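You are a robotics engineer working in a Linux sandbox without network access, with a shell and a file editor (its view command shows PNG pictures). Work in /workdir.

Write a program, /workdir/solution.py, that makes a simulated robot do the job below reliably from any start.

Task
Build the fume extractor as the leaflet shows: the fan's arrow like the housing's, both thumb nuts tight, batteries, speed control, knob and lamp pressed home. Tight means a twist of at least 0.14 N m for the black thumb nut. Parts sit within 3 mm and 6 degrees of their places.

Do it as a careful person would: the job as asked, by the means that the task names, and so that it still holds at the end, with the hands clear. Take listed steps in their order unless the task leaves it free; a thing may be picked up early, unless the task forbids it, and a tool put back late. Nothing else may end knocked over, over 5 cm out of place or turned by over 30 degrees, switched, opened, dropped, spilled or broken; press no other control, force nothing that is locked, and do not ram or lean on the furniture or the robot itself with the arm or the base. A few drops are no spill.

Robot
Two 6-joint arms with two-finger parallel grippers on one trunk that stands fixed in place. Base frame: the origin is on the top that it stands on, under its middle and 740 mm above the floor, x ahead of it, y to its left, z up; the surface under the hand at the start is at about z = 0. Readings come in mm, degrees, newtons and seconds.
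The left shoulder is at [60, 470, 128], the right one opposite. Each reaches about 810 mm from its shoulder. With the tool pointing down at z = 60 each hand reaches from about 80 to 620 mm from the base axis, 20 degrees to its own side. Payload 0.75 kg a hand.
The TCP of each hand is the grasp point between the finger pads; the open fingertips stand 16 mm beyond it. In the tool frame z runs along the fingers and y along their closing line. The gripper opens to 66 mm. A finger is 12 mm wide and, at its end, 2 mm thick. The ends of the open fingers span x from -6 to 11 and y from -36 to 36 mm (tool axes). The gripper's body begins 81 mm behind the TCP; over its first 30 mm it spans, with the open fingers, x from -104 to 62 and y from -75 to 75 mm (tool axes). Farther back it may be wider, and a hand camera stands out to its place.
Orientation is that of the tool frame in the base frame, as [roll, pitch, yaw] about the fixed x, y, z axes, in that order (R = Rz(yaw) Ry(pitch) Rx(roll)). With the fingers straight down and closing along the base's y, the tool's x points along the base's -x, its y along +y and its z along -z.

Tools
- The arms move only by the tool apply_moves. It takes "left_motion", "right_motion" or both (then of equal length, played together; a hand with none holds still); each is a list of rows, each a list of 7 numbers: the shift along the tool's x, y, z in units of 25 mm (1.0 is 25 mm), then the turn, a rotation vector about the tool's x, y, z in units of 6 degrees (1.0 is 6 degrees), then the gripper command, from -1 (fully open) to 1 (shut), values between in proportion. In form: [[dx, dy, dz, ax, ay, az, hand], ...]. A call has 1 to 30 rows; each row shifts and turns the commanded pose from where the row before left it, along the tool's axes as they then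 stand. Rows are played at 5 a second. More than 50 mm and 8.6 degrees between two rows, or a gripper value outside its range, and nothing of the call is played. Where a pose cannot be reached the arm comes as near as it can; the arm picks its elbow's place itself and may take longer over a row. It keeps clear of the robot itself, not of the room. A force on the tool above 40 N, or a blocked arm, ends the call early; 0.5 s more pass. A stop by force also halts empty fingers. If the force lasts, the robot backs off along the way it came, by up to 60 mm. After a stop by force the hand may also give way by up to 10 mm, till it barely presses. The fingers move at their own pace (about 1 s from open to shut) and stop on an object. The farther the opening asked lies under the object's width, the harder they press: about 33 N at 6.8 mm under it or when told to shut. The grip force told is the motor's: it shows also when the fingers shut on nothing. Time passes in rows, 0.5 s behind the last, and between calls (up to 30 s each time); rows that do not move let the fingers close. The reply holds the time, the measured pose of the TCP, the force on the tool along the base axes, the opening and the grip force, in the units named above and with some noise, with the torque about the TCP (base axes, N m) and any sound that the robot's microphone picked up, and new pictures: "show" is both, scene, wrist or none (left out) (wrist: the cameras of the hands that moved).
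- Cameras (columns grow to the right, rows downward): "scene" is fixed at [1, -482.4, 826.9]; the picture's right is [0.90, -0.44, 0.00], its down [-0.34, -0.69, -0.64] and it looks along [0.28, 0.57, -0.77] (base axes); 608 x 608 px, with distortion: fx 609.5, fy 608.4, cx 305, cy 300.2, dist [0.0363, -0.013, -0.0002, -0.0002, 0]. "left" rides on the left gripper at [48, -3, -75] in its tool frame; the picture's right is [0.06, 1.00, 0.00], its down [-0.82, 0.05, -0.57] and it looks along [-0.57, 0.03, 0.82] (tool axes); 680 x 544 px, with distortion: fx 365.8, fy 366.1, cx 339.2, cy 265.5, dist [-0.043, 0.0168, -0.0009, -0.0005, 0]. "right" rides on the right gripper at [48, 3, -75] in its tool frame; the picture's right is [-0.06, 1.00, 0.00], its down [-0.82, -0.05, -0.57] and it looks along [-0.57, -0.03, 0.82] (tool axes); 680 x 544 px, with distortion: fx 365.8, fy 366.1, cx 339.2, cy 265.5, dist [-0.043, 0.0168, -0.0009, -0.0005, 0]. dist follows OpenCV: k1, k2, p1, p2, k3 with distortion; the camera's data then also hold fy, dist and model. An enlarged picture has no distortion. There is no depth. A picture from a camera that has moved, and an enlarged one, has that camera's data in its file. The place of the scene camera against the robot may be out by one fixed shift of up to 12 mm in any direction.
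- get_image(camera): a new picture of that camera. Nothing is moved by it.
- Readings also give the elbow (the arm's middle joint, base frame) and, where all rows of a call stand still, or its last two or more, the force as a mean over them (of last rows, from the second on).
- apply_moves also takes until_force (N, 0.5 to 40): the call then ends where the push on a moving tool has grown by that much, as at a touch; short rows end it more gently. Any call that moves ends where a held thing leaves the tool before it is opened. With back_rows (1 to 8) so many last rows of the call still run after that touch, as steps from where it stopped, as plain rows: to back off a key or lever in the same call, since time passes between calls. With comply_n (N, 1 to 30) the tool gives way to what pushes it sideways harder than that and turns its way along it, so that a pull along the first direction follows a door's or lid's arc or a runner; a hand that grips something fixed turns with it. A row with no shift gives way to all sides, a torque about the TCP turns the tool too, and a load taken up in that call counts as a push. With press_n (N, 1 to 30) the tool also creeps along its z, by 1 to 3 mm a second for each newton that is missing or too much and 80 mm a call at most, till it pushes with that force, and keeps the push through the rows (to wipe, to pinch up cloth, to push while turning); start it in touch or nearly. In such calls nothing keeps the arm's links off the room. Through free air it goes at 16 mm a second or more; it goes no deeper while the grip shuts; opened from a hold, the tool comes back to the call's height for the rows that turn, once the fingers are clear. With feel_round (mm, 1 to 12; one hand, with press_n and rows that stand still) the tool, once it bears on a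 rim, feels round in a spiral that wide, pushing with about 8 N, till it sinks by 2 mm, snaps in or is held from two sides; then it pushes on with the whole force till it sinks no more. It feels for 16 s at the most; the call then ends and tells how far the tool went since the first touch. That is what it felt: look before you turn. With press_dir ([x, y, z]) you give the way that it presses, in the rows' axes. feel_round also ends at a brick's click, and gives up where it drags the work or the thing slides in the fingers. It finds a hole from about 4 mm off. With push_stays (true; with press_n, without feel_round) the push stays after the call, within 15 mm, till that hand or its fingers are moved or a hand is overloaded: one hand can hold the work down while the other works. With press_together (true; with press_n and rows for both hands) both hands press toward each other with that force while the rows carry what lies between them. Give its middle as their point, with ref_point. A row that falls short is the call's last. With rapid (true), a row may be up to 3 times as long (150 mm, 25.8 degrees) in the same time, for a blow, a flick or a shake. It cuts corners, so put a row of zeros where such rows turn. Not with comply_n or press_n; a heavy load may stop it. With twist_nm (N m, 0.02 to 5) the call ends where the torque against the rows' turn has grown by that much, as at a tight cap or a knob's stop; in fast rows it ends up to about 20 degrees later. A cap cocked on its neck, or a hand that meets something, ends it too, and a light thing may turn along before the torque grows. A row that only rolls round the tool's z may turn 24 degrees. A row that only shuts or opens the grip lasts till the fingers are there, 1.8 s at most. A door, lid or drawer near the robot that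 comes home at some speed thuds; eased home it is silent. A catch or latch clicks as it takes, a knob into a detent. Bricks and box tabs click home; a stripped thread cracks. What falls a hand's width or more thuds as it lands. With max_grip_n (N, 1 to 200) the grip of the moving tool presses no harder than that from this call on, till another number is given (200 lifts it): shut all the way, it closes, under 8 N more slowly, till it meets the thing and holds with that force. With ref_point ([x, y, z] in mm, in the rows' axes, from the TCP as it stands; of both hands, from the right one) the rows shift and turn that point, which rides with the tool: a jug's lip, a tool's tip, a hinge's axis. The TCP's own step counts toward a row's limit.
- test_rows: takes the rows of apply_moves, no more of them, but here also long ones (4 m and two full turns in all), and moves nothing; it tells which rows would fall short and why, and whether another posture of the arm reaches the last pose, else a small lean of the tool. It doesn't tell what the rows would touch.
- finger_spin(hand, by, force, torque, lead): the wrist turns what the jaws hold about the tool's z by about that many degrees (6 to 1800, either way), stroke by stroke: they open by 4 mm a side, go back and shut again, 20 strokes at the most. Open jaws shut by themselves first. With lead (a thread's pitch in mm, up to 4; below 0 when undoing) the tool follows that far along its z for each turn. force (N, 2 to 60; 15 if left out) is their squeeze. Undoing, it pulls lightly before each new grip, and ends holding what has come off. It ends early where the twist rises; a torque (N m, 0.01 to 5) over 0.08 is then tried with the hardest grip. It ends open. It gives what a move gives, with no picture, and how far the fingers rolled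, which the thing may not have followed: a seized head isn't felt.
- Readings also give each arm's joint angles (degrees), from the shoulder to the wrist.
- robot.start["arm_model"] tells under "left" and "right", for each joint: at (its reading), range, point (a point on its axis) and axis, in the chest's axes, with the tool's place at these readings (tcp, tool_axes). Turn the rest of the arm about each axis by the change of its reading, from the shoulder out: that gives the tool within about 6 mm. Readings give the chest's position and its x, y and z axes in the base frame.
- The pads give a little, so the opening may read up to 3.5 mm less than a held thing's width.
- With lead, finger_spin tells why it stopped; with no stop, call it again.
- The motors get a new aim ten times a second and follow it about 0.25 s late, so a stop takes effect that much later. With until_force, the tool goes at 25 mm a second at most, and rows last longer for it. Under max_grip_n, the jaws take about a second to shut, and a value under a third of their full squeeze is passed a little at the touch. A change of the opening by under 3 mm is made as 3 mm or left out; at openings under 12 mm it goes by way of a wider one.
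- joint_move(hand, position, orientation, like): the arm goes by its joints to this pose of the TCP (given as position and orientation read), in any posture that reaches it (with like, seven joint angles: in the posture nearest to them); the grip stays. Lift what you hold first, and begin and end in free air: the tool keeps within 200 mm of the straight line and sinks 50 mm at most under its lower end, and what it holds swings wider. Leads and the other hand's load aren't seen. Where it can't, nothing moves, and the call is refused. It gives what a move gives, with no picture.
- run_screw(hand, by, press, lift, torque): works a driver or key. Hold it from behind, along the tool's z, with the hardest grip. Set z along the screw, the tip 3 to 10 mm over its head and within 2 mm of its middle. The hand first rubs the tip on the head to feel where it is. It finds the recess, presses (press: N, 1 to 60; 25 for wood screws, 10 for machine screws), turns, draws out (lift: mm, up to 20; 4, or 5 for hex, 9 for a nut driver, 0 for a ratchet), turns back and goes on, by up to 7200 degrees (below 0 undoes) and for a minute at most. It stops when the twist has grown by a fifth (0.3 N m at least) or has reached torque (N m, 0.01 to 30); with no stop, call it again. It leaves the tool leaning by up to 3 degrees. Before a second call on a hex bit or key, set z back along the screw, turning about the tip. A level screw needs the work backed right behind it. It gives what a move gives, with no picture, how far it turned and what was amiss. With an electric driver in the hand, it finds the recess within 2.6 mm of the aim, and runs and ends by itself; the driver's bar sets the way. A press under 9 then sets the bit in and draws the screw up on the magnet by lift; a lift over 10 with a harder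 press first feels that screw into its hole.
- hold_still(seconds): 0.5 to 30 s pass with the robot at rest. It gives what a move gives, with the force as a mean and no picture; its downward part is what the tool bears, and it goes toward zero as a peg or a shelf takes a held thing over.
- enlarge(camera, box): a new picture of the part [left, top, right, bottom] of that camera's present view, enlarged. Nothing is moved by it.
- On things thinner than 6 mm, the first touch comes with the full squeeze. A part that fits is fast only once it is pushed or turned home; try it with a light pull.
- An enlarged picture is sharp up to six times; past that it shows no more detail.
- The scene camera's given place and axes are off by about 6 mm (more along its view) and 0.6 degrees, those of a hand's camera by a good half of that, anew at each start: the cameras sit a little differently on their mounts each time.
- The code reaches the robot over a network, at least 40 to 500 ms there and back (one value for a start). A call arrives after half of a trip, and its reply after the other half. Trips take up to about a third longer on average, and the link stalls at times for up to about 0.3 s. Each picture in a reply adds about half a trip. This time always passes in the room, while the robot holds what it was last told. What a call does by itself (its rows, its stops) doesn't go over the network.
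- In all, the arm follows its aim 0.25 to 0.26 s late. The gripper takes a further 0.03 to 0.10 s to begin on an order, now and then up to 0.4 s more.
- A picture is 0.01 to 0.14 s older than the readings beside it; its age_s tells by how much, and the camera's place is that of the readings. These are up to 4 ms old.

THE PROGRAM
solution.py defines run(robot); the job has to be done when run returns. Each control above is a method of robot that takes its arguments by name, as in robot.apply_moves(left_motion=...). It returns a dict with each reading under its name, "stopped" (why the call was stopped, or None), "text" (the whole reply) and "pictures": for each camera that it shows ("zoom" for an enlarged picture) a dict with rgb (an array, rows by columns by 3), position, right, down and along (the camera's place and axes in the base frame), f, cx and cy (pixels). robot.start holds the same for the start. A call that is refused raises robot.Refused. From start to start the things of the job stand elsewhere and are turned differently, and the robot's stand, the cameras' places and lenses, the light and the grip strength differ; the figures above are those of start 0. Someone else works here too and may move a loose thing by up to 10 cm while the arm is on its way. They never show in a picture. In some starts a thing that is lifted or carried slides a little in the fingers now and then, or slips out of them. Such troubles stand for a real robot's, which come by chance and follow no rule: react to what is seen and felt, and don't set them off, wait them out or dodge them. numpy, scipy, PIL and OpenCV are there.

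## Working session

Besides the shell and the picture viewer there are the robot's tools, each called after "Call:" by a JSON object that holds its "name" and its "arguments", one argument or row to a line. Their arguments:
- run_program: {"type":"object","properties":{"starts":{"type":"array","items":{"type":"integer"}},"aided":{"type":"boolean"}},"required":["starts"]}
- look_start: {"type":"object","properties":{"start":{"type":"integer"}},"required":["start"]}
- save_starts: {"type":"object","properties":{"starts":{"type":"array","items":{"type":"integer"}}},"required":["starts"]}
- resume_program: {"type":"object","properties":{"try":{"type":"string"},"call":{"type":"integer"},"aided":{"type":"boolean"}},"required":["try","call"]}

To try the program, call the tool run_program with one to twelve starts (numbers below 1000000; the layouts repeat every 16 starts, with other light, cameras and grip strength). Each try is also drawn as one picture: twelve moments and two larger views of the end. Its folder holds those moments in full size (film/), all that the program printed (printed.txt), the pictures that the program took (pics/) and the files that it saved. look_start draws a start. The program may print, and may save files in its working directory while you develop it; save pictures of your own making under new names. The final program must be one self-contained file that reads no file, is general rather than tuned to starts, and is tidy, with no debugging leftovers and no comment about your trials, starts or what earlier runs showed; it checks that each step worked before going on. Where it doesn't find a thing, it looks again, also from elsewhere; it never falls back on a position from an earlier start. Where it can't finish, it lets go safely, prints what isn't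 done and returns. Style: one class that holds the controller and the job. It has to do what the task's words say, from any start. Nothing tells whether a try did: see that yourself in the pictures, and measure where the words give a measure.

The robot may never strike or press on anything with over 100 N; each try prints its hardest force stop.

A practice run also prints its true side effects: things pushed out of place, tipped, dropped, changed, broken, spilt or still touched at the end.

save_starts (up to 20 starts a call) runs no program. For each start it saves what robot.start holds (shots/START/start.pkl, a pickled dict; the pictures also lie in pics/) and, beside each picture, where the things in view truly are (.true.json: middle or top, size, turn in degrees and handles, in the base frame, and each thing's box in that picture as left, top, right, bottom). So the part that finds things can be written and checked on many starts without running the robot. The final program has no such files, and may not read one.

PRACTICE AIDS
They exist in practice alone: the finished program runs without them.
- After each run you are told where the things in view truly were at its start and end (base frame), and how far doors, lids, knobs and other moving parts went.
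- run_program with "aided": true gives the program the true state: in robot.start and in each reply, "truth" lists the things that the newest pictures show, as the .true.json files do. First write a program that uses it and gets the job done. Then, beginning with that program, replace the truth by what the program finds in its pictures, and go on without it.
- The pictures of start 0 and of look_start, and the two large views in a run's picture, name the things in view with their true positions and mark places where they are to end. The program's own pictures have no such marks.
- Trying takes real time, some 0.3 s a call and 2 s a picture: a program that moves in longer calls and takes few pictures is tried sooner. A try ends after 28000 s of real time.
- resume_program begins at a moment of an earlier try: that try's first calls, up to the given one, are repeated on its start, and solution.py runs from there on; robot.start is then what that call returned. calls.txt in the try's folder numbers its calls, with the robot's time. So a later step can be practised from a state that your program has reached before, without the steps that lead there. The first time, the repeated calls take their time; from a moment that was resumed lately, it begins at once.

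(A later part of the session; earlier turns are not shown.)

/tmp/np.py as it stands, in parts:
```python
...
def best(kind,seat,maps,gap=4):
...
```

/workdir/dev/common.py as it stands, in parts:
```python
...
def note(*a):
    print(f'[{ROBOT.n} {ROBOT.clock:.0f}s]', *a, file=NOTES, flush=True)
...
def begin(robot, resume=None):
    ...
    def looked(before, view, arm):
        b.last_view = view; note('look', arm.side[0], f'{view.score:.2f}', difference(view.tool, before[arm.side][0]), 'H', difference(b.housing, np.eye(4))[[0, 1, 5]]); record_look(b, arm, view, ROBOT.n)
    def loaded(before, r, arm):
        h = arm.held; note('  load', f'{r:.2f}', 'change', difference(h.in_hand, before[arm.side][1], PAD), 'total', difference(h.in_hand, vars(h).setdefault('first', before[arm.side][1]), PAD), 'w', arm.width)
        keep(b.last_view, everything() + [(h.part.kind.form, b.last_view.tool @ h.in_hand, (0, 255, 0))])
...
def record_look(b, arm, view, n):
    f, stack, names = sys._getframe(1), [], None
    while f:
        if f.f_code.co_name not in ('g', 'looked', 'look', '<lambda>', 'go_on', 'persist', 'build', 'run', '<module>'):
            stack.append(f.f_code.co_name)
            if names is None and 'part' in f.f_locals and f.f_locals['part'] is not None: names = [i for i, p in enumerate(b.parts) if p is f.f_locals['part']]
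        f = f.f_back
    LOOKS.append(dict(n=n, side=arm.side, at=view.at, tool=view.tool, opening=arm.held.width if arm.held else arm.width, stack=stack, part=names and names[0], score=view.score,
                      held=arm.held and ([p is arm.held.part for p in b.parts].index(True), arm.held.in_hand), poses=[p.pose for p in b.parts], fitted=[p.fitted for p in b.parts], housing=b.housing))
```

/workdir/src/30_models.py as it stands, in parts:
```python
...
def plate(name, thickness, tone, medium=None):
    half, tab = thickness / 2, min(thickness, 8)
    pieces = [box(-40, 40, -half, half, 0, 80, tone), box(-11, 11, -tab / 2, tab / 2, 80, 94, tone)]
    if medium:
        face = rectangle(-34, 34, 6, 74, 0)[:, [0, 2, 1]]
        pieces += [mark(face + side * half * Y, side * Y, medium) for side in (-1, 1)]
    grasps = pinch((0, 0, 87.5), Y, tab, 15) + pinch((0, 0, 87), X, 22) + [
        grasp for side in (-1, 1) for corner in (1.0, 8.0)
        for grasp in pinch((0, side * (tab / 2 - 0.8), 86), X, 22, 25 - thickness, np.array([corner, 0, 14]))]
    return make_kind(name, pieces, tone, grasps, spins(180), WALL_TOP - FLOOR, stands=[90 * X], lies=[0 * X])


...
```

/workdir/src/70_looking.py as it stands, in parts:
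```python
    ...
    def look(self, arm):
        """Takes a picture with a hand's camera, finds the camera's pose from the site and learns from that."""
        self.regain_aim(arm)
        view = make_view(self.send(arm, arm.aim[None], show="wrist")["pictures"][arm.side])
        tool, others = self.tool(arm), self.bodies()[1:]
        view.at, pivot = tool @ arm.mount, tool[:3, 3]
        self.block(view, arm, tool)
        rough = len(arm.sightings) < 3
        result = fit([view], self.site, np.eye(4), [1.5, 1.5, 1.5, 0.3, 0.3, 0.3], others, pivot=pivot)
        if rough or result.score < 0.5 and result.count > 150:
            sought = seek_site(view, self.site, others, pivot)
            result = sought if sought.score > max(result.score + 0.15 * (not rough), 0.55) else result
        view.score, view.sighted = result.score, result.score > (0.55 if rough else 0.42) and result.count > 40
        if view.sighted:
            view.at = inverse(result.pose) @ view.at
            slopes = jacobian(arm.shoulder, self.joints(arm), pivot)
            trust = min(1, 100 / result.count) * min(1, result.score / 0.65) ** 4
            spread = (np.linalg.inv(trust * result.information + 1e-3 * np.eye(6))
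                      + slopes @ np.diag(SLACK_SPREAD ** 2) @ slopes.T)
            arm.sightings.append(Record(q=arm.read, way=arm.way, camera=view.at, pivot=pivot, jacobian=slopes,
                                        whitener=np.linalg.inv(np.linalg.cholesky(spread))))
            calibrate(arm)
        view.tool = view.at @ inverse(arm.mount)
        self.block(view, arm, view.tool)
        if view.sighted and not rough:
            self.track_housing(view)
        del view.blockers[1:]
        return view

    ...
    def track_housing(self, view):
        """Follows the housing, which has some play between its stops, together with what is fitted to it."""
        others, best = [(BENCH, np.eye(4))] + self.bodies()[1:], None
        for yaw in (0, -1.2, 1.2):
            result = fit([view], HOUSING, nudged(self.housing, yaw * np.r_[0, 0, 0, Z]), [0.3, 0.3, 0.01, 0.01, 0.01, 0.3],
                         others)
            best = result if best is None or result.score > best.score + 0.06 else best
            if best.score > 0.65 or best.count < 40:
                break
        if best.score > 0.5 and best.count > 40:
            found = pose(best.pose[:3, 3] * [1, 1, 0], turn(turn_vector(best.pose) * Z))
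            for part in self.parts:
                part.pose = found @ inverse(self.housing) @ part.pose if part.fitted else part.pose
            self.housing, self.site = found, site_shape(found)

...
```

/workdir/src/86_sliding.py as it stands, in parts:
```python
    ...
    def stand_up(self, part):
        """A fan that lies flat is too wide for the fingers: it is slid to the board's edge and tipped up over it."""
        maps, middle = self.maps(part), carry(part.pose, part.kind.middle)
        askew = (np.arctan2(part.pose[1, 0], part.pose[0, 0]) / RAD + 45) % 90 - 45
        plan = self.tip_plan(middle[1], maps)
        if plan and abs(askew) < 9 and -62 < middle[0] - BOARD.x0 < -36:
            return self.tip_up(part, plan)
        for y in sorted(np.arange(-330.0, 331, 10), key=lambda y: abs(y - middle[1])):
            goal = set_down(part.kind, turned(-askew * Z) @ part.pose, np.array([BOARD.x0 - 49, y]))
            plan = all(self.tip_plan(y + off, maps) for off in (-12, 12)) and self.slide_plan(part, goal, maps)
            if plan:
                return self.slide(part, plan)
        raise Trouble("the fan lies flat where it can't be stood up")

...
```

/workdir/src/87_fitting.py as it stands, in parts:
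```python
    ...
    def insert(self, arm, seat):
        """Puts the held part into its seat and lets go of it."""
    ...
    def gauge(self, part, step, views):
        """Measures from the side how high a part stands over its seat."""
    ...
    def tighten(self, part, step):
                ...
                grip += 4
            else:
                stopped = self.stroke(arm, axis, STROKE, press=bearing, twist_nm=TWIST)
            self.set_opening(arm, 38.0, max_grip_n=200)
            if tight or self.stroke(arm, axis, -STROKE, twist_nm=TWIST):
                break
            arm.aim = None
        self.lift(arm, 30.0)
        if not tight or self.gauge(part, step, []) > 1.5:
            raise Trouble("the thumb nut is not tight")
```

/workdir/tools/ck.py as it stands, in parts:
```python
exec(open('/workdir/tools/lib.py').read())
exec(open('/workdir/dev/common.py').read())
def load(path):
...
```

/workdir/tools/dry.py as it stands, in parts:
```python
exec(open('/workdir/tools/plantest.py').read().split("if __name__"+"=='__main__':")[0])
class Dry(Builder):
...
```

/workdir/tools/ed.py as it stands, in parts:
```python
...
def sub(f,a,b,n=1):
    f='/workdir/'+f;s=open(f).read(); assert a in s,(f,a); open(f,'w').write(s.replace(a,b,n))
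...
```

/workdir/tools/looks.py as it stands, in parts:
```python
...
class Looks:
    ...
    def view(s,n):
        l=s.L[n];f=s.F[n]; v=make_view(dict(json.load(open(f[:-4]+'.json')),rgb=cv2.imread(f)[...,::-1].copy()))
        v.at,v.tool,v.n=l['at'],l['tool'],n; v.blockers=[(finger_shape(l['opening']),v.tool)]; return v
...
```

Call:
{"name": "run_program", "arguments": {
  "starts": [23,17,18,35,37,22]
}}

```text
start 23: the program ran to its end; ended at 2312 s after 938 calls; force stops 0; side effects: none; picture: runs/021_start23/film.png
truly, at the start (base frame, mm): intake grille middle [278.0, 377.0, 59.0], turned -90.0 degrees; fleece filter middle [278.0, 332.0, 59.0], turned -90.0 degrees; pleated filter middle [278.0, 284.0, 59.0], turned -90.0 degrees; carbon filter middle [278.0, 232.0, 59.0], turned -90.0 degrees; extractor fan middle [147.0, 198.0, 13.0], turned 97.0 degrees; intake grille middle [393.0, 377.0, 59.0], turned -90.0 degrees; extractor lid middle [403.0, 257.0, 30.0], turned -90.0 degrees; black thumb nut middle [226.0, -285.0, 14.0], turned -66.0 degrees; slide-in battery middle [419.0, -21.0, 18.0], turned -110.0 degrees; black thumb nut middle [126.0, -161.0, 6.0], turned 33.0 degrees; slide-in battery middle [335.0, -313.0, 18.0], turned 105.0 degrees; speed control middle [282.0, -169.0, 21.0], turned 89.0 degrees; speed knob middle [407.0, -101.0, 16.0], turned 118.0 degrees; pilot lamp middle [214.0, -230.0, 16.0], turned -132.0 degrees; extractor housing middle [306.0, 22.0, 67.0], turned -90.0 degrees; extractor work board middle [338.0, 32.0, 13.0], turned -90.0 degrees
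truly, at the end (base frame, mm): extractor lid middle [333.0, 22.0, 116.0], turned -89.0 degrees; black thumb nut middle [288.0, 22.0, 120.0], turned -90.0 degrees; slide-in battery middle [254.0, 93.0, 53.0], turned 91.0 degrees; black thumb nut middle [377.0, 23.0, 120.0], turned -76.0 degrees; slide-in battery middle [255.0, 51.0, 53.0], turned -89.0 degrees; speed control middle [255.0, -1.0, 39.0], turned 90.0 degrees; speed knob middle [255.0, -1.0, 56.0], turned -135.0 degrees; pilot lamp middle [256.0, -49.0, 46.0], turned 157.0 degrees; blue work t-shirt middle [351.0, -477.0, 44.0], its own corners (two of the hem, then the upper outer ends) [[343.0, -383.0, 3.0], [370.0, -488.0, 2.0], [222.0, -396.0, 12.0], [410.0, -408.0, 1.0]], the middle of its top edge [319.0, -587.0, 5.0], 12% lying open
fan: the fan slipped out of the fingers
battery: the battery slipped out of the fingers
The fume extractor is built.

start 17: the program ran to its end; ended at 639 s after 276 calls; force stops 0; side effects: none; picture: runs/021_start17/film.png
truly, at the start (base frame, mm): intake grille middle [278.0, 377.0, 59.0], turned -90.0 degrees; fleece filter middle [278.0, 332.0, 59.0], turned -90.0 degrees; pleated filter middle [278.0, 284.0, 59.0], turned -90.0 degrees; carbon filter middle [278.0, 232.0, 59.0], turned -90.0 degrees; extractor fan middle [153.0, 283.0, 40.0], turned -124.0 degrees; intake grille middle [393.0, 377.0, 59.0], turned -90.0 degrees; extractor lid middle [403.0, 257.0, 30.0], turned -90.0 degrees; black thumb nut middle [410.0, -237.0, 14.0], turned 123.0 degrees; slide-in battery middle [476.0, -59.0, 20.0], turned 153.0 degrees; black thumb nut middle [270.0, -142.0, 14.0], turned -26.0 degrees; slide-in battery middle [218.0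, -302.0, 18.0], turned 95.0 degrees; speed control middle [207.0, -215.0, 21.0], turned -76.0 degrees; speed knob middle [415.0, -79.0, 16.0], turned -25.0 degrees; pilot lamp middle [401.0, -295.0, 16.0], turned -173.0 degrees; extractor housing middle [306.0, 22.0, 67.0], turned -90.0 degrees; extractor work board middle [338.0, 32.0, 13.0], turned -90.0 degrees
truly, at the end (base frame, mm): intake grille middle [278.0, 377.0, 59.0], turned -90.0 degrees; fleece filter middle [413.0, 166.0, 48.0], turned -90.0 degrees; pleated filter middle [278.0, 284.0, 59.0], turned -90.0 degrees; carbon filter middle [278.0, 232.0, 59.0], turned -90.0 degrees; extractor fan middle [334.0, -6.0, 54.0], turned -90.0 degrees; intake grille middle [393.0, 377.0, 59.0], turned -90.0 degrees; extractor lid middle [403.0, 257.0, 30.0], turned -90.0 degrees; black thumb nut middle [410.0, -237.0, 14.0], turned 123.0 degrees; slide-in battery middle [476.0, -58.0, 19.0], turned 112.0 degrees; black thumb nut middle [270.0, -142.0, 14.0], turned -26.0 degrees; slide-in battery middle [218.0, -302.0, 18.0], turned 94.0 degrees; speed control middle [207.0, -215.0, 21.0], turned -76.0 degrees; speed knob middle [415.0, -79.0, 16.0], turned -25.0 degrees; pilot lamp middle [401.0, -295.0, 16.0], turned -173.0 degrees; blue work t-shirt middle [351.0, -477.0, 44.0], its own corners (two of the hem, then the upper outer ends) [[342.0, -383.0, 3.0], [370.0, -488.0, 2.0], [221.0, -396.0, 12.0], [410.0, -408.0, 1.0]], the middle of its top edge [318.0, -587.0, 5.0], 12% lying open
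fleece filter: the fleece filter slipped out of the fingers
fleece filter: the fingers missed the fleece filter
fleece filter: the fingers missed the fleece filter
fleece filter: the fingers missed the fleece filter
fleece filter: the fingers missed the fleece filter
fleece filter: the fingers missed the fleece filter
fleece filter: the fingers missed the fleece filter
fleece filter: the fingers missed the fleece filter
Stopped: the fleece filter could not be fitted. Not done: fleece filter, pleated filter, carbon filter, grille, grille, lid, thumb nut, thumb nut, battery, battery, speed control, lamp, knob

start 18: the program ran to its end; ended at 1880 s after 860 calls; force stops 0; side effects: none; picture: runs/021_start18/film.png
truly, at the start (base frame, mm): intake grille middle [278.0, 377.0, 59.0], turned -90.0 degrees; fleece filter middle [278.0, 332.0, 59.0], turned -90.0 degrees; pleated filter middle [278.0, 284.0, 59.0], turned -90.0 degrees; carbon filter middle [278.0, 232.0, 59.0], turned -90.0 degrees; extractor fan middle [165.0, 135.0, 40.0], turned 156.0 degrees; intake grille middle [393.0, 377.0, 59.0], turned -90.0 degrees; extractor lid middle [403.0, 257.0, 30.0], turned -90.0 degrees; black thumb nut middle [421.0, -295.0, 14.0], turned -18.0 degrees; slide-in battery middle [439.0, 62.0, 18.0], turned 129.0 degrees; black thumb nut middle [269.0, -186.0, 14.0], turned -105.0 degrees; slide-in battery middle [367.0, -247.0, 18.0], turned -154.0 degrees; speed control middle [431.0, -231.0, 21.0], turned -88.0 degrees; speed knob middle [490.0, -116.0, 10.0], turned 99.0 degrees; pilot lamp middle [208.0, -118.0, 16.0], turned -163.0 degrees; extractor housing middle [306.0, 22.0, 67.0], turned -90.0 degrees; extractor work board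 middle [338.0, 32.0, 13.0], turned -90.0 degrees
truly, at the end (base frame, mm): intake grille middle [332.0, -33.0, 61.0], turned -90.0 degrees; extractor fan middle [333.0, -6.0, 54.0], turned -91.0 degrees; extractor lid middle [333.0, 21.0, 116.0], turned 90.0 degrees; black thumb nut middle [377.0, 22.0, 120.0], turned 3.0 degrees; slide-in battery middle [255.0, 53.0, 53.0], turned -90.0 degrees; black thumb nut middle [288.0, 22.0, 120.0], turned -141.0 degrees; slide-in battery middle [255.0, 95.0, 53.0], turned 90.0 degrees; speed control middle [254.0, 1.0, 39.0], turned 90.0 degrees; speed knob middle [254.0, 1.0, 56.0], turned -167.0 degrees; pilot lamp middle [254.0, -47.0, 46.0], turned 147.0 degrees; blue work t-shirt middle [351.0, -477.0, 44.0], its own corners (two of the hem, then the upper outer ends) [[342.0, -383.0, 3.0], [370.0, -488.0, 2.0], [221.0, -396.0, 12.0], [410.0, -408.0, 1.0]], the middle of its top edge [318.0, -587.0, 5.0], 12% lying open
battery: a straight move is out of reach
lid: the lid slipped out of the fingers
thumb nut: the thumb nut is not tight
battery: the battery is not where it was
lamp: the lamp slipped out of the fingers
The fume extractor is built.

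start 35: the program ran to its end; ended at 1985 s after 921 calls; force stops 0; side effects: none; picture: runs/021_start35/film.png
truly, at the start (base frame, mm): intake grille middle [278.0, 377.0, 59.0], turned -90.0 degrees; fleece filter middle [278.0, 332.0, 59.0], turned -90.0 degrees; pleated filter middle [278.0, 284.0, 59.0], turned -90.0 degrees; carbon filter middle [278.0, 232.0, 59.0], turned -90.0 degrees; extractor fan middle [147.0, 65.0, 40.0], turned -52.0 degrees; intake grille middle [393.0, 377.0, 59.0], turned -90.0 degrees; extractor lid middle [403.0, 257.0, 30.0], turned -90.0 degrees; black thumb nut middle [246.0, -164.0, 14.0], turned 91.0 degrees; slide-in battery middle [470.0, -9.0, 18.0], turned -11.0 degrees; black thumb nut middle [379.0, -238.0, 14.0], turned 142.0 degrees; slide-in battery middle [342.0, -333.0, 18.0], turned 165.0 degrees; speed control middle [138.0, -134.0, 13.0], turned -61.0 degrees; speed knob middle [457.0, -139.0, 16.0], turned -133.0 degrees; extractor housing middle [306.0, 22.0, 67.0], turned -90.0 degrees; extractor work board middle [338.0, 32.0, 13.0], turned -90.0 degrees; leaflet middle [617.0, -9.0, 133.0], turned -88.0 degrees
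truly, at the end (base frame, mm): extractor fan middle [332.0, -7.0, 54.0], turned -90.0 degrees; intake grille middle [333.0, -33.0, 61.0], turned 90.0 degrees; extractor lid middle [332.0, 22.0, 116.0], turned -91.0 degrees; black thumb nut middle [288.0, 22.0, 120.0], turned 90.0 degrees; slide-in battery middle [255.0, 94.0, 54.0], turned 90.0 degrees; black thumb nut middle [377.0, 22.0, 120.0], turned 92.0 degrees; slide-in battery middle [254.0, 52.0, 53.0], turned -90.0 degrees; speed control middle [254.0, 0.0, 39.0], turned -90.0 degrees; speed knob middle [254.0, 0.0, 56.0], turned 2.0 degrees; pilot lamp middle [254.0, -48.0, 46.0], turned 124.0 degrees; blue work t-shirt middle [350.0, -477.0, 44.0], its own corners (two of the hem, then the upper outer ends) [[342.0, -383.0, 3.0], [370.0, -488.0, 2.0], [221.0, -396.0, 12.0], [410.0, -408.0, 1.0]], the middle of its top edge [318.0, -587.0, 5.0], 12% lying open
grille: the grille slipped out of the fingers
thumb nut: the thumb nut is not where it was
thumb nut: the thumb nut is not tight
speed control: the speed control slipped out of the fingers
The fume extractor is built.

start 37: the program ran to its end; ended at 2027 s after 875 calls; force stops 0; side effects: none; picture: runs/021_start37/film.png
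truly, at the start (base frame, mm): intake grille middle [278.0, 377.0, 59.0], turned -90.0 degrees; fleece filter middle [278.0, 332.0, 59.0], turned -90.0 degrees; pleated filter middle [278.0, 284.0, 59.0], turned -90.0 degrees; carbon filter middle [278.0, 232.0, 59.0], turned -90.0 degrees; extractor fan middle [153.0, 159.0, 40.0], turned 134.0 degrees; intake grille middle [393.0, 377.0, 59.0], turned -90.0 degrees; extractor lid middle [403.0, 257.0, 30.0], turned -90.0 degrees; black thumb nut middle [203.0, -262.0, 14.0], turned 129.0 degrees; slide-in battery middle [425.0, -45.0, 18.0], turned -118.0 degrees; black thumb nut middle [280.0, -112.0, 14.0], turned 32.0 degrees; slide-in battery middle [189.0, -196.0, 17.0], turned -180.0 degrees; speed control middle [281.0, -316.0, 21.0], turned 43.0 degrees; speed knob middle [411.0, 88.0, 16.0], turned 29.0 degrees; pilot lamp middle [199.0, -122.0, 16.0], turned -147.0 degrees; extractor housing middle [306.0, 22.0, 67.0], turned -90.0 degrees; extractor work board middle [338.0, 32.0, 13.0], turned -90.0 degrees
truly, at the end (base frame, mm): extractor lid middle [333.0, 22.0, 116.0], turned -90.0 degrees; black thumb nut middle [377.0, 22.0, 120.0], turned -31.0 degrees; slide-in battery middle [254.0, 94.0, 53.0], turned 90.0 degrees; black thumb nut middle [288.0, 22.0, 120.0], turned 11.0 degrees; slide-in battery middle [254.0, 52.0, 53.0], turned -90.0 degrees; speed control middle [255.0, 0.0, 39.0], turned 90.0 degrees; speed knob middle [255.0, 0.0, 56.0], turned -59.0 degrees; pilot lamp middle [255.0, -48.0, 46.0], turned -71.0 degrees; blue work t-shirt middle [351.0, -477.0, 44.0], its own corners (two of the hem, then the upper outer ends) [[342.0, -383.0, 3.0], [370.0, -488.0, 2.0], [221.0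, -396.0, 12.0], [410.0, -408.0, 1.0]], the middle of its top edge [318.0, -587.0, 5.0], 12% lying open
pleated filter: the pleated filter slipped out of the fingers
knob: the knob slipped out of the fingers
The fume extractor is built.

start 22: the program ran to its end; ended at 1441 s after 468 calls; force stops 0; side effects: none; picture: runs/021_start22/film.png
truly, at the start (base frame, mm): intake grille middle [278.0, 377.0, 59.0], turned -90.0 degrees; fleece filter middle [278.0, 332.0, 59.0], turned -90.0 degrees; pleated filter middle [278.0, 284.0, 59.0], turned -90.0 degrees; carbon filter middle [278.0, 232.0, 59.0], turned -90.0 degrees; extractor fan middle [169.0, 198.0, 40.0], turned 3.0 degrees; intake grille middle [393.0, 377.0, 59.0], turned -90.0 degrees; extractor lid middle [403.0, 257.0, 30.0], turned -90.0 degrees; black thumb nut middle [292.0, -188.0, 14.0], turned 115.0 degrees; slide-in battery middle [428.0, 121.0, 18.0], turned -12.0 degrees; black thumb nut middle [362.0, -282.0, 14.0], turned 46.0 degrees; slide-in battery middle [145.0, -76.0, 10.0], turned -100.0 degrees; speed control middle [181.0, -222.0, 17.0], turned -44.0 degrees; speed knob middle [460.0, -174.0, 16.0], turned -98.0 degrees; pilot lamp middle [155.0, -136.0, 8.0], turned 150.0 degrees; extractor housing middle [306.0, 22.0, 67.0], turned -90.0 degrees; extractor work board middle [338.0, 32.0, 13.0], turned -90.0 degrees
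truly, at the end (base frame, mm): intake grille middle [278.0, 377.0, 59.0], turned -90.0 degrees; fleece filter middle [332.0, 60.0, 61.0], turned -90.0 degrees; pleated filter middle [332.0, 41.0, 61.0], turned -90.0 degrees; carbon filter middle [318.0, 110.0, 41.0], turned -101.0 degrees; extractor fan middle [333.0, -6.0, 54.0], turned -90.0 degrees; intake grille middle [393.0, 377.0, 59.0], turned -90.0 degrees; extractor lid middle [403.0, 257.0, 30.0], turned -90.0 degrees; black thumb nut middle [292.0, -188.0, 14.0], turned 115.0 degrees; slide-in battery middle [428.0, 121.0, 18.0], turned -12.0 degrees; black thumb nut middle [362.0, -282.0, 14.0], turned 46.0 degrees; slide-in battery middle [145.0, -76.0, 10.0], turned -100.0 degrees; speed control middle [180.0, -222.0, 17.0], turned -44.0 degrees; speed knob middle [460.0, -174.0, 16.0], turned -98.0 degrees; pilot lamp middle [155.0, -136.0, 8.0], turned 150.0 degrees; blue work t-shirt middle [351.0, -477.0, 44.0], its own corners (two of the hem, then the upper outer ends) [[343.0, -383.0, 3.0], [370.0, -488.0, 2.0], [222.0, -396.0, 12.0], [410.0, -408.0, 1.0]], the middle of its top edge [319.0, -587.0, 5.0], 12% lying open
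carbon filter: the carbon filter slipped out of the fingers
carbon filter: the carbon filter lies where it can't be grasped
carbon filter: the carbon filter can't be found
carbon filter: the carbon filter lies where it can't be grasped
carbon filter: the carbon filter lies where it can't be grasped
carbon filter: the carbon filter can't be found
carbon filter: the carbon filter lies where it can't be grasped
carbon filter: the carbon filter lies where it can't be grasped
Stopped: the carbon filter could not be fitted. Not done: carbon filter, grille, grille, lid, thumb nut, thumb nut, battery, battery, speed control, lamp, knob
```

```bash
cd /workdir; for s in 17 22 18 35 37 23; do echo "== $s"; grep -h "INJECT\|TROUBLE\|FOUND\|RECOVER\|SHOVE\|SLIDE" runs/021_start$s/notes.txt | sed 's/array//g' | cut -c1-165 | head -16; done
```

```text
== 17
[117 285s] INJECT DROP fleece filter at [  6.5  140.86 177.58]
[120 289s] TROUBLE in advance Lost('the fleece filter slipped out of the fingers') ['travel', 'dropping', 'follow', 'send']
[123 293s] RECOVER fleece filter (([  8.1, 107.2, 174.8]), ([-0.,  0.,  1.]))
[131 310s] FOUND fleece filter (([ 70.4, 143.4,  55. ]), ([-0.,  0.,  1.]))
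[137 326s] TROUBLE in pick Lost('the fingers missed the fleece filter') ['pick']
[140 330s] RECOVER fleece filter (([ 70.4, 143.2,  54.9]), ([-0.  ,  0.01,  1.  ]))
[146 342s] FOUND fleece filter (([ 70.4, 143.6,  55. ]), ([ 0., -0.,  1.]))
[154 362s] TROUBLE in pick Lost('the fingers missed the fleece filter') ['pick']
[157 366s] RECOVER fleece filter (([ 70.9, 144.8,  53.8]), ([-0.04, -0.03,  1.  ]))
[165 391s] FOUND fleece filter (([ 75.8, 143.2,  55. ]), ([-0.,  0.,  1.]))
[173 409s] TROUBLE in pick Lost('the fingers missed the fleece filter') ['pick']
[176 414s] RECOVER fleece filter (([ 76. , 143.2,  55.4]), ([0.  , 0.01, 1.  ]))
[184 435s] FOUND fleece filter (([ 74.2, 142.9,  55. ]), ([-0.,  0.,  1.]))
[197 461s] TROUBLE in pick Lost('the fingers missed the fleece filter') ['pick']
[200 466s] RECOVER fleece filter (([ 74.4, 140.4,  54.6]), ([-0.  ,  0.08,  1.  ]))
[208 483s] FOUND fleece filter (([ 75.4, 143.4,  55. ]), ([ 0., -0.,  1.]))
== 22
[139 357s] INJECT DROP carbon filter at [-14.65 128.94 142.8 ]
[142 361s] TROUBLE in advance Lost('the carbon filter slipped out of the fingers') ['travel', 'dropping', 'follow', 'send']
[145 367s] RECOVER carbon filter (([ -7.8, 103.3, 155.5]), ([0.01, 0.  , 1.  ]))
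[181 484s] FOUND carbon filter (([-15.4,  87.9,  40.6]), ([-0.15, -0.76,  0.63]))
[181 484s] SHOVE carbon filter (([-15.4,  87.9,  40.6]), ([-0.15, -0.76,  0.63]))
[181 484s] SHOVED False
[181 484s] TROUBLE in advance Lost("the carbon filter lies where it can't be grasped") ['advance', 'next_move']
[181 484s] RECOVER carbon filter (([-15.4,  87.9,  40.6]), ([-0.15, -0.76,  0.63]))
[298 869s] TROUBLE in recover Trouble("the carbon filter can't be found") ['recover']
[298 869s] RECOVER carbon filter None
[311 908s] FOUND carbon filter (([-13.1,  98.8,  32. ]), ([ 0.15,  0.76, -0.63]))
[311 908s] SHOVE carbon filter (([-13.1,  98.8,  32. ]), ([ 0.15,  0.76, -0.63]))
[311 908s] SHOVED False
[311 908s] TROUBLE in advance Lost("the carbon filter lies where it can't be grasped") ['advance', 'next_move']
[314 917s] RECOVER carbon filter (([-13.1,  98.8,  32. ]), ([ 0.15,  0.76, -0.63]))
[322 940s] FOUND carbon filter (([-21.3,  94.8,  36.4]), ([-0.98,  0.19,  0.  ]))
== 18
[44 146s] TROUBLE in pick Trouble('a straight move is out of reach') ['pick', 'glide']
[259 517s] INJECT DROP lid at [ 79.31 154.82 122.21]
[262 522s] TROUBLE in advance Lost('the lid slipped out of the fingers') ['travel', 'dropping', 'follow', 'send']
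[265 527s] RECOVER lid (([ 79.1, 126.5, 139.5]), ([0.  , 0.01, 1.  ]))
[273 544s] FOUND lid (([ 79.5, 154.3,  30. ]), ([0., 0., 1.]))
[529 1238s] TROUBLE in advance Trouble('the thumb nut is not tight') ['advance', 'tighten']
[623 1429s] TROUBLE in pick Lost('the battery is not where it was') ['pick', 'sight_part']
[626 1435s] RECOVER battery (([  33.5, -268.8,   18. ]), ([0.89, 0.46, 0.  ]))
[634 1451s] FOUND battery (([  27.3, -342.1,   18.7]), ([ 0.86,  0.52, -0.01]))
[734 1653s] INJECT DROP lamp at [-103.48 -164.67   45.17]
[737 1657s] TROUBLE in advance Lost('the lamp slipped out of the fingers') ['travel', 'dropping', 'follow', 'send']
[737 1657s] RECOVER lamp (([ -97.8, -158.1,   49.2]), ([ 0.56, -0.13,  0.82]))
[745 1675s] FOUND lamp (([ -85. , -170.2,   16.2]), ([ 0.95, -0.3 ,  0.07]))
== 35
[45 131s] RECOVER grille None
[61 186s] FOUND grille (([ 60. , 355.1,  58.5]), ([0., 0., 1.]))
[182 394s] INJECT DROP grille at [ 74.14 282.44 117.93]
[185 398s] TROUBLE in advance Lost('the grille slipped out of the fingers') ['travel', 'dropping', 'follow', 'send']
[188 402s] RECOVER grille (([ 75.1, 248.5, 127.9]), ([-0.01,  0.  ,  1.  ]))
[196 423s] FOUND grille (([ 71.6, 324.3,  29.1]), ([-0.1 ,  0.99, -0.04]))
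[422 943s] TROUBLE in pick Lost('the thumb nut is not where it was') ['pick', 'sight_part']
[422 943s] RECOVER thumb nut (([ -87. , -185.9,   14.1]), ([-0., -0.,  1.]))
[430 963s] FOUND thumb nut (([ -49.4, -262.2,   14.1]), ([-0., -0.,  1.]))
[565 1322s] TROUBLE in advance Trouble('the thumb nut is not tight') ['advance', 'tighten']
[770 1700s] INJECT DROP speed control at [ -50.63 -154.87  165.64]
[773 1704s] TROUBLE in advance Lost('the speed control slipped out of the fingers') ['travel', 'dropping', 'follow', 'send']
[776 1708s] RECOVER speed control (([ -51.1, -146.7,  173.6]), ([-0.84, -0.31,  0.44]))
[784 1729s] FOUND speed control (([-112.8, -175.2,   21. ]), ([ 0.98,  0.22, -0.  ]))
== 37
[118 287s] INJECT DROP pleated filter at [ -3.82 145.4  198.65]
[121 290s] TROUBLE in advance Lost('the pleated filter slipped out of the fingers') ['travel', 'dropping', 'follow', 'send']
[124 295s] RECOVER pleated filter (([  2.6, 117.7, 199.8]), ([-0.,  0.,  1.]))
[169 416s] FOUND pleated filter (([ 15.7, 145. ,  63.6]), ([0.33, 0.01, 0.94]))
[414 974s] SHOVE thumb nut (([ -53.1, -134.4,   14.1]), ([ 0., -0., -1.]))
[414 974s] SLIDE True right 0.0 tilt 9 to [ -43.27 -167.97   14.06]
[427 1006s] SHOVED True
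[814 1893s] INJECT DROP knob at [ 13.45  26.71 188.5 ]
[817 1896s] TROUBLE in advance Lost('the knob slipped out of the fingers') ['travel', 'dropping', 'follow', 'send']
[817 1896s] RECOVER knob (([  6.3,  24.3, 186.9]), ([-0.24,  0.18,  0.95]))
[833 1943s] FOUND knob (([ 32.5,  32.3, 124.9]), ([ 0.11, -0.99,  0.03]))
== 23
[42 131s] SHOVE battery (([ 86.4, -43.4,  18. ]), ([ 0.3 ,  0.95, -0.  ]))
[42 131s] SLIDE True right 0.0 tilt 9 to [ 96.99 -10.    18.  ]
[57 176s] SHOVED True
[85 259s] INJECT DROP fan at [-48.95  45.43 174.55]
[88 263s] TROUBLE in advance Lost('the fan slipped out of the fingers') ['travel', 'dropping', 'follow', 'send']
[88 263s] RECOVER fan (([-38.3,  30. , 182.7]), ([-0.01,  0.02,  1.  ]))
[96 284s] FOUND fan (([-171.7,  -79.7,   16.9]), ([ 0.82, -0.56,  0.08]))
[96 284s] SLIDE False left 50.0 tilt 0 to [-184.    150.     17.48]
[108 317s] SLIDE False left 50.0 tilt 0 to [-184.    150.     12.61]
[119 345s] SLIDE False left 50.0 tilt 0 to [-184.    150.     12.61]
[130 370s] SLIDE False left 50.0 tilt 0 to [-184.    150.     12.61]
[141 397s] SLIDE False left 50.0 tilt 0 to [-184.    150.     12.61]
[152 423s] SLIDE False left 50.0 tilt 0 to [-184.    150.     12.61]
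[163 449s] SLIDE False left 50.0 tilt 0 to [-184.    150.     12.61]
[660 1698s] INJECT DROP battery at [84.93 90.97 53.49]
[663 1702s] TROUBLE in advance Lost('the battery slipped out of the fingers') ['travel', 'dropping', 'follow', 'send']
```

```bash
cd /workdir && ls runs/021_start22/looks | sort -n | tr '\n' ' '; echo; ls runs/021_start17/looks | sort -n | tr '\n' ' '; echo; for d in runs/021_*; do echo -n "$d: "; grep "stroke to" $d/notes.txt | grep -v "to -108" | awk '{ s=($5=="108.0")?"F":"p"; if ($6=="True") printf "%s!%d ", s, $8+108; else printf "%s ", s}'; echo; grep "GAUGE thumb" $d/notes.txt | awk '{printf "%s %s ", $6, $7}'; echo; done
```

```text
45.jpg 47.jpg 54.jpg 56.jpg 66.jpg 81.jpg 83.jpg 85.jpg 93.jpg 95.jpg 104.jpg 106.jpg 108.jpg 114.jpg 116.jpg 131.jpg 133.jpg 135.jpg 151.jpg 155.jpg 161.jpg 165.jpg 181.jpg 187.jpg 191.jpg 197.jpg 201.jpg 217.jpg 221.jpg 237.jpg 241.jpg 256.jpg 260.jpg 276.jpg 280.jpg 298.jpg 307.jpg 311.jpg 322.jpg 330.jpg 334.jpg 340.jpg 344.jpg 358.jpg 362.jpg 378.jpg 382.jpg 399.jpg 403.jpg 420.jpg 424.jpg 441.jpg 446.jpg 456.jpg 462.jpg 466.jpg 
41.jpg 46.jpg 50.jpg 52.jpg 57.jpg 63.jpg 77.jpg 79.jpg 85.jpg 87.jpg 102.jpg 106.jpg 108.jpg 131.jpg 133.jpg 135.jpg 146.jpg 149.jpg 151.jpg 165.jpg 167.jpg 169.jpg 184.jpg 187.jpg 189.jpg 208.jpg 210.jpg 212.jpg 227.jpg 229.jpg 231.jpg 247.jpg 251.jpg 255.jpg 263.jpg 265.jpg 267.jpg 
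runs/021_start17: 

runs/021_start18: F F F F F F F F F F F!14 p!23 F F F F F F F F F F F!32 p!1 F!4 p F!7 p!8 
4.7 q0.85 -0.4 q0.83 5.2 q0.82 1.8 q0.49 1.5 q0.61 0.3 q0.81 
runs/021_start22: 

runs/021_start23: F F F F F F F F F F F!14 p F!19 p!23 F F F F F F F F F F F F!25 p F!25 p!0 
4.8 q0.82 -0.4 q0.83 5.1 q0.72 -0.1 q0.84 
runs/021_start35: F F F F F F F F F F F!44 p F F!2 p!2 F F F F F F F F F F F!51 p F!19 p F!28 p!28 F F!28 p F!2 p F!30 p!32 
4.4 q0.84 0.5 q0.85 4.4 q0.78 1.5 q0.78 1.1 q0.86 0.1 q0.85 
runs/021_start37: F F F F F F F F F F F!20 p!12 F F F F F F F F F F F!74 p!0 
4.3 q0.83 1.3 q0.92 5.1 q0.75 0.1 q0.78 
```

```bash
cd /workdir && for s in 17 22 18 35 37 23; do echo -n "$s: "; ls -l --time-style=+%H:%M -tr runs/021_start$s/ck*.pkl runs/021_start$s/log.pkl runs/021_start$s/film.png | awk '{print $6}' | sed -n '1p;$p' | tr '\n' ' '; echo; done; for s in 28 29 30 31 39 40; do echo -n "$s: "; ls -l --time-style=+%H:%M -tr runs/020_start$s/ck*.pkl runs/020_start$s/log.pkl | awk '{print $6}' | sed -n '1p;$p' | tr '\n' ' '; echo; done; grep -h "STAND\|SLIDE\|followed\|EXAMINE fan\|EXAMINE batt\|EXAMINE thumb" runs/021_start23/notes.txt runs/021_start37/notes.txt | grep -v STAND | sed 's/array//g' | cut -c1-150 | head -34
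```

```text
17: 00:00 08:24 
22: 00:00 08:41 
18: 00:00 09:01 
35: 00:00 09:07 
37: 00:00 09:06 
23: 00:00 09:13 
28: 06:53 07:42 
29: 06:53 07:31 
30: 06:53 07:40 
31: 06:55 07:35 
39: 06:53 07:38 
40: 06:54 07:29 
[42 131s] SLIDE True right 0.0 tilt 9 to [ 96.99 -10.    18.  ]
[57 176s] EXAMINE battery True (([ 92.8, -16.4,  18. ]), ([0.25, 0.97, 0.  ]))
[69 214s] EXAMINE fan True (([-130.1,  176.3,   48. ]), ([-0.01, -1.  , -0.  ]))
[96 284s] EXAMINE fan True (([-171.7,  -79.7,   16.9]), ([ 0.82, -0.56,  0.08]))
[96 284s] SLIDE False left 50.0 tilt 0 to [-184.    150.     17.48]
[108 317s] EXAMINE fan True (([-189.3,  132.8,   12.6]), ([0.87, 0.49, 0.  ]))
[108 317s] SLIDE False left 50.0 tilt 0 to [-184.    150.     12.61]
[119 345s] EXAMINE fan True (([-185.6,  147.2,   12.6]), ([0.96, 0.28, 0.  ]))
[119 345s] SLIDE False left 50.0 tilt 0 to [-184.    150.     12.61]
[130 370s] EXAMINE fan True (([-185.3,  149.1,   12.6]), ([0.96, 0.27, 0.  ]))
[130 370s] SLIDE False left 50.0 tilt 0 to [-184.    150.     12.61]
[141 397s] EXAMINE fan True (([-184.6,  149.4,   12.6]), ([0.97, 0.24, 0.  ]))
[141 397s] SLIDE False left 50.0 tilt 0 to [-184.    150.     12.61]
[152 423s] EXAMINE fan True (([-184.1,  145.4,   12.6]), ([0.99, 0.17, 0.  ]))
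[152 423s] SLIDE False left 50.0 tilt 0 to [-184.    150.     12.61]
[163 449s] EXAMINE fan True (([-184. ,  145.8,   12.6]), ([0.99, 0.16, 0.  ]))
[163 449s] SLIDE False left 50.0 tilt 0 to [-184.    150.     12.61]
[174 475s] EXAMINE fan True (([-182.9,  145.1,   12.6]), ([0.99, 0.15, 0.  ]))
[185 507s] EXAMINE fan True (([-129.4,  146.8,   48. ]), ([-0.,  0., -1.]))
[674 1729s] EXAMINE battery True (([ 56.2, 100.7,  18. ]), ([-0.55,  0.83, -0.  ]))
[52 157s] EXAMINE thumb nut True (([ -53.1, -134.4,   14.1]), ([ 0., -0., -1.]))
[414 974s] SLIDE True right 0.0 tilt 9 to [ -43.27 -167.97   14.06]
[427 1006s] EXAMINE thumb nut True (([ -40. , -156.1,   14. ]), ([0., 0., 1.]))
```

```bash
cd /workdir && python3 - <<'E'
import cv2,numpy as np
ims=[cv2.imread(f'runs/{p}.jpg') for p in ('021_start17/looks/131','021_start17/looks/135','021_start22/looks/181','021_start22/looks/311')]
cv2.imwrite('/tmp/a.png',np.vstack([np.hstack(ims[:2]),np.hstack(ims[2:])]))
E
```

```text
(no output)
```

View /tmp/a.png

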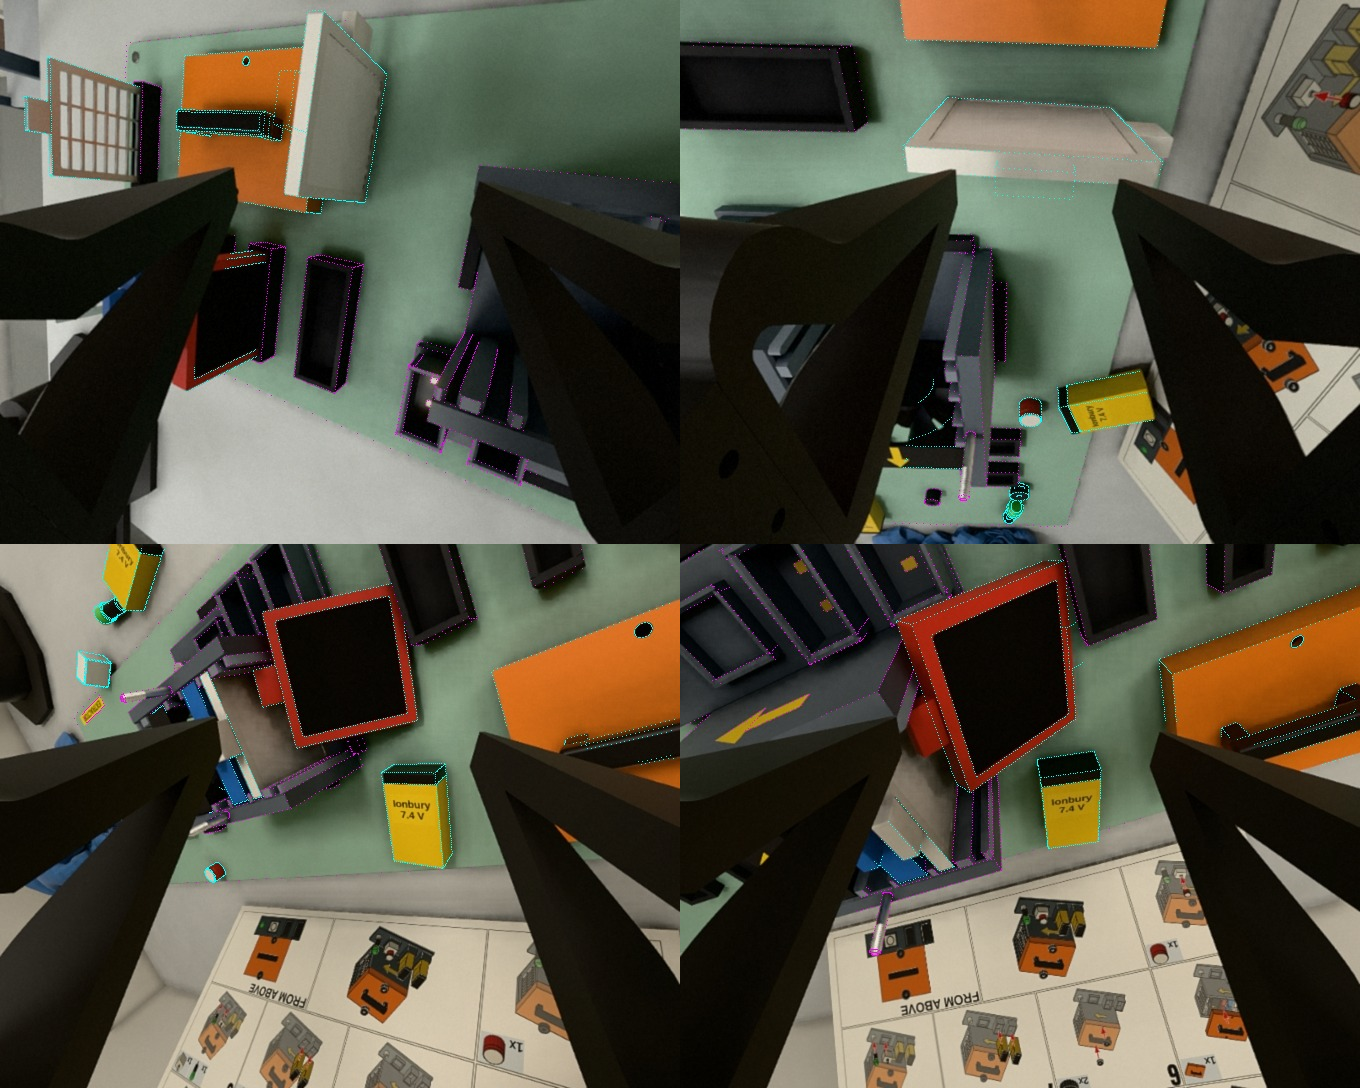

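```bash
cd /workdir && python3 - <<'E'
import sys; sys.path.insert(0,'/workdir/tools')
from ed import sub, method
sub('src/30_models.py','stands=[90 * X], lies=[0 * X])','stands=[90 * X], lies=[0 * X, 90 * Y])')
sub('src/86_sliding.py','abs(askew) < 9 and','abs(askew) < 17 and')
sub('src/87_fitting.py','self.gauge(part, step, []) > 1.5:','self.gauge(part, step, []) > 2.4:')
sub('src/70_looking.py','view.score, view.sighted = result.score, result.score >','view.sighted = result.score >')
sub('src/85_handling.py','''best.pose
        return best.score
''','''best.pose
''')
sub('dev/common.py',"f'{view.score:.2f}'","view.sighted")
sub('dev/common.py',"score=view.score,","score=view.sighted,")
sub('dev/common.py',"note('  load', f'{r:.2f}', 'change'","note('  load', 'change'")
E
python3 tools/build.py; awk 'length>120{print FILENAME":"FNR": "length": "$0}' src/*.py; grep -n -B2 -A1 "# -----" solution.py | cut -c1-60 | grep -A2 -B2 "handling\|the job$\|moving things\|fitting$" | head -60
```

```text
src/30_models.py:96: 121:             (30, 62, 10, (-72, -95), 11), (-107, -30, 23, (-92, -135), 22), (-37, 25, 37, (-135, -170, -205, -235), 22)):
src/30_models.py:107: 124:     """All grasps of a point with the fingers closing along an axis: the tool's pose in the part's frame, width and cost."""
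src/30_models.py:191: 121:     "speed control", [block([(12, 14, 0), (13, 15, 1), (13, 15, 26)], "white"), lathe([(4.8, 26), (4.8, 29.7)], "steel"),
src/70_looking.py:45: 123:             result = fit([view], HOUSING, nudged(self.housing, yaw * np.r_[0, 0, 0, Z]), [0.3, 0.3, 0.01, 0.01, 0.01, 0.3],
src/70_looking.py:86: 121:             costs = self.effort(arm, options) - 10 * novelty - 30 * unit(rays) @ side + 4 * hidden + 5 * self.parked(arm)
src/75_inventory.py:67: 123:                 if fresh and (any(self.find_at(views, part, hint) for hint in hints) or self.find_in(views, part, floors)):
src/80_planning.py:20: 123:         setbacks = sum(np.linalg.norm((tools - setback) * [1, 1, 1, 0.02], axis=(1, 2)) < 0.65 for setback in arm.setbacks)
src/80_planning.py:72: 121:             tables += [[self.grasps_at(arm, kind, set_down(kind, rest, spot), later, wanted=wanted) for arm in self.arms]
src/87_fitting.py:34: 121:             self.push(arm, self.housing @ shifted(seat, Z * wanted) @ inverse(arm.held.in_hand), 4.0, rows=1, speed=10.0)
src/87_fitting.py:113: 123:         """Rolls the hand about a nut's axis, which passes through the middle of the pads; tells whether it met a twist."""
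```

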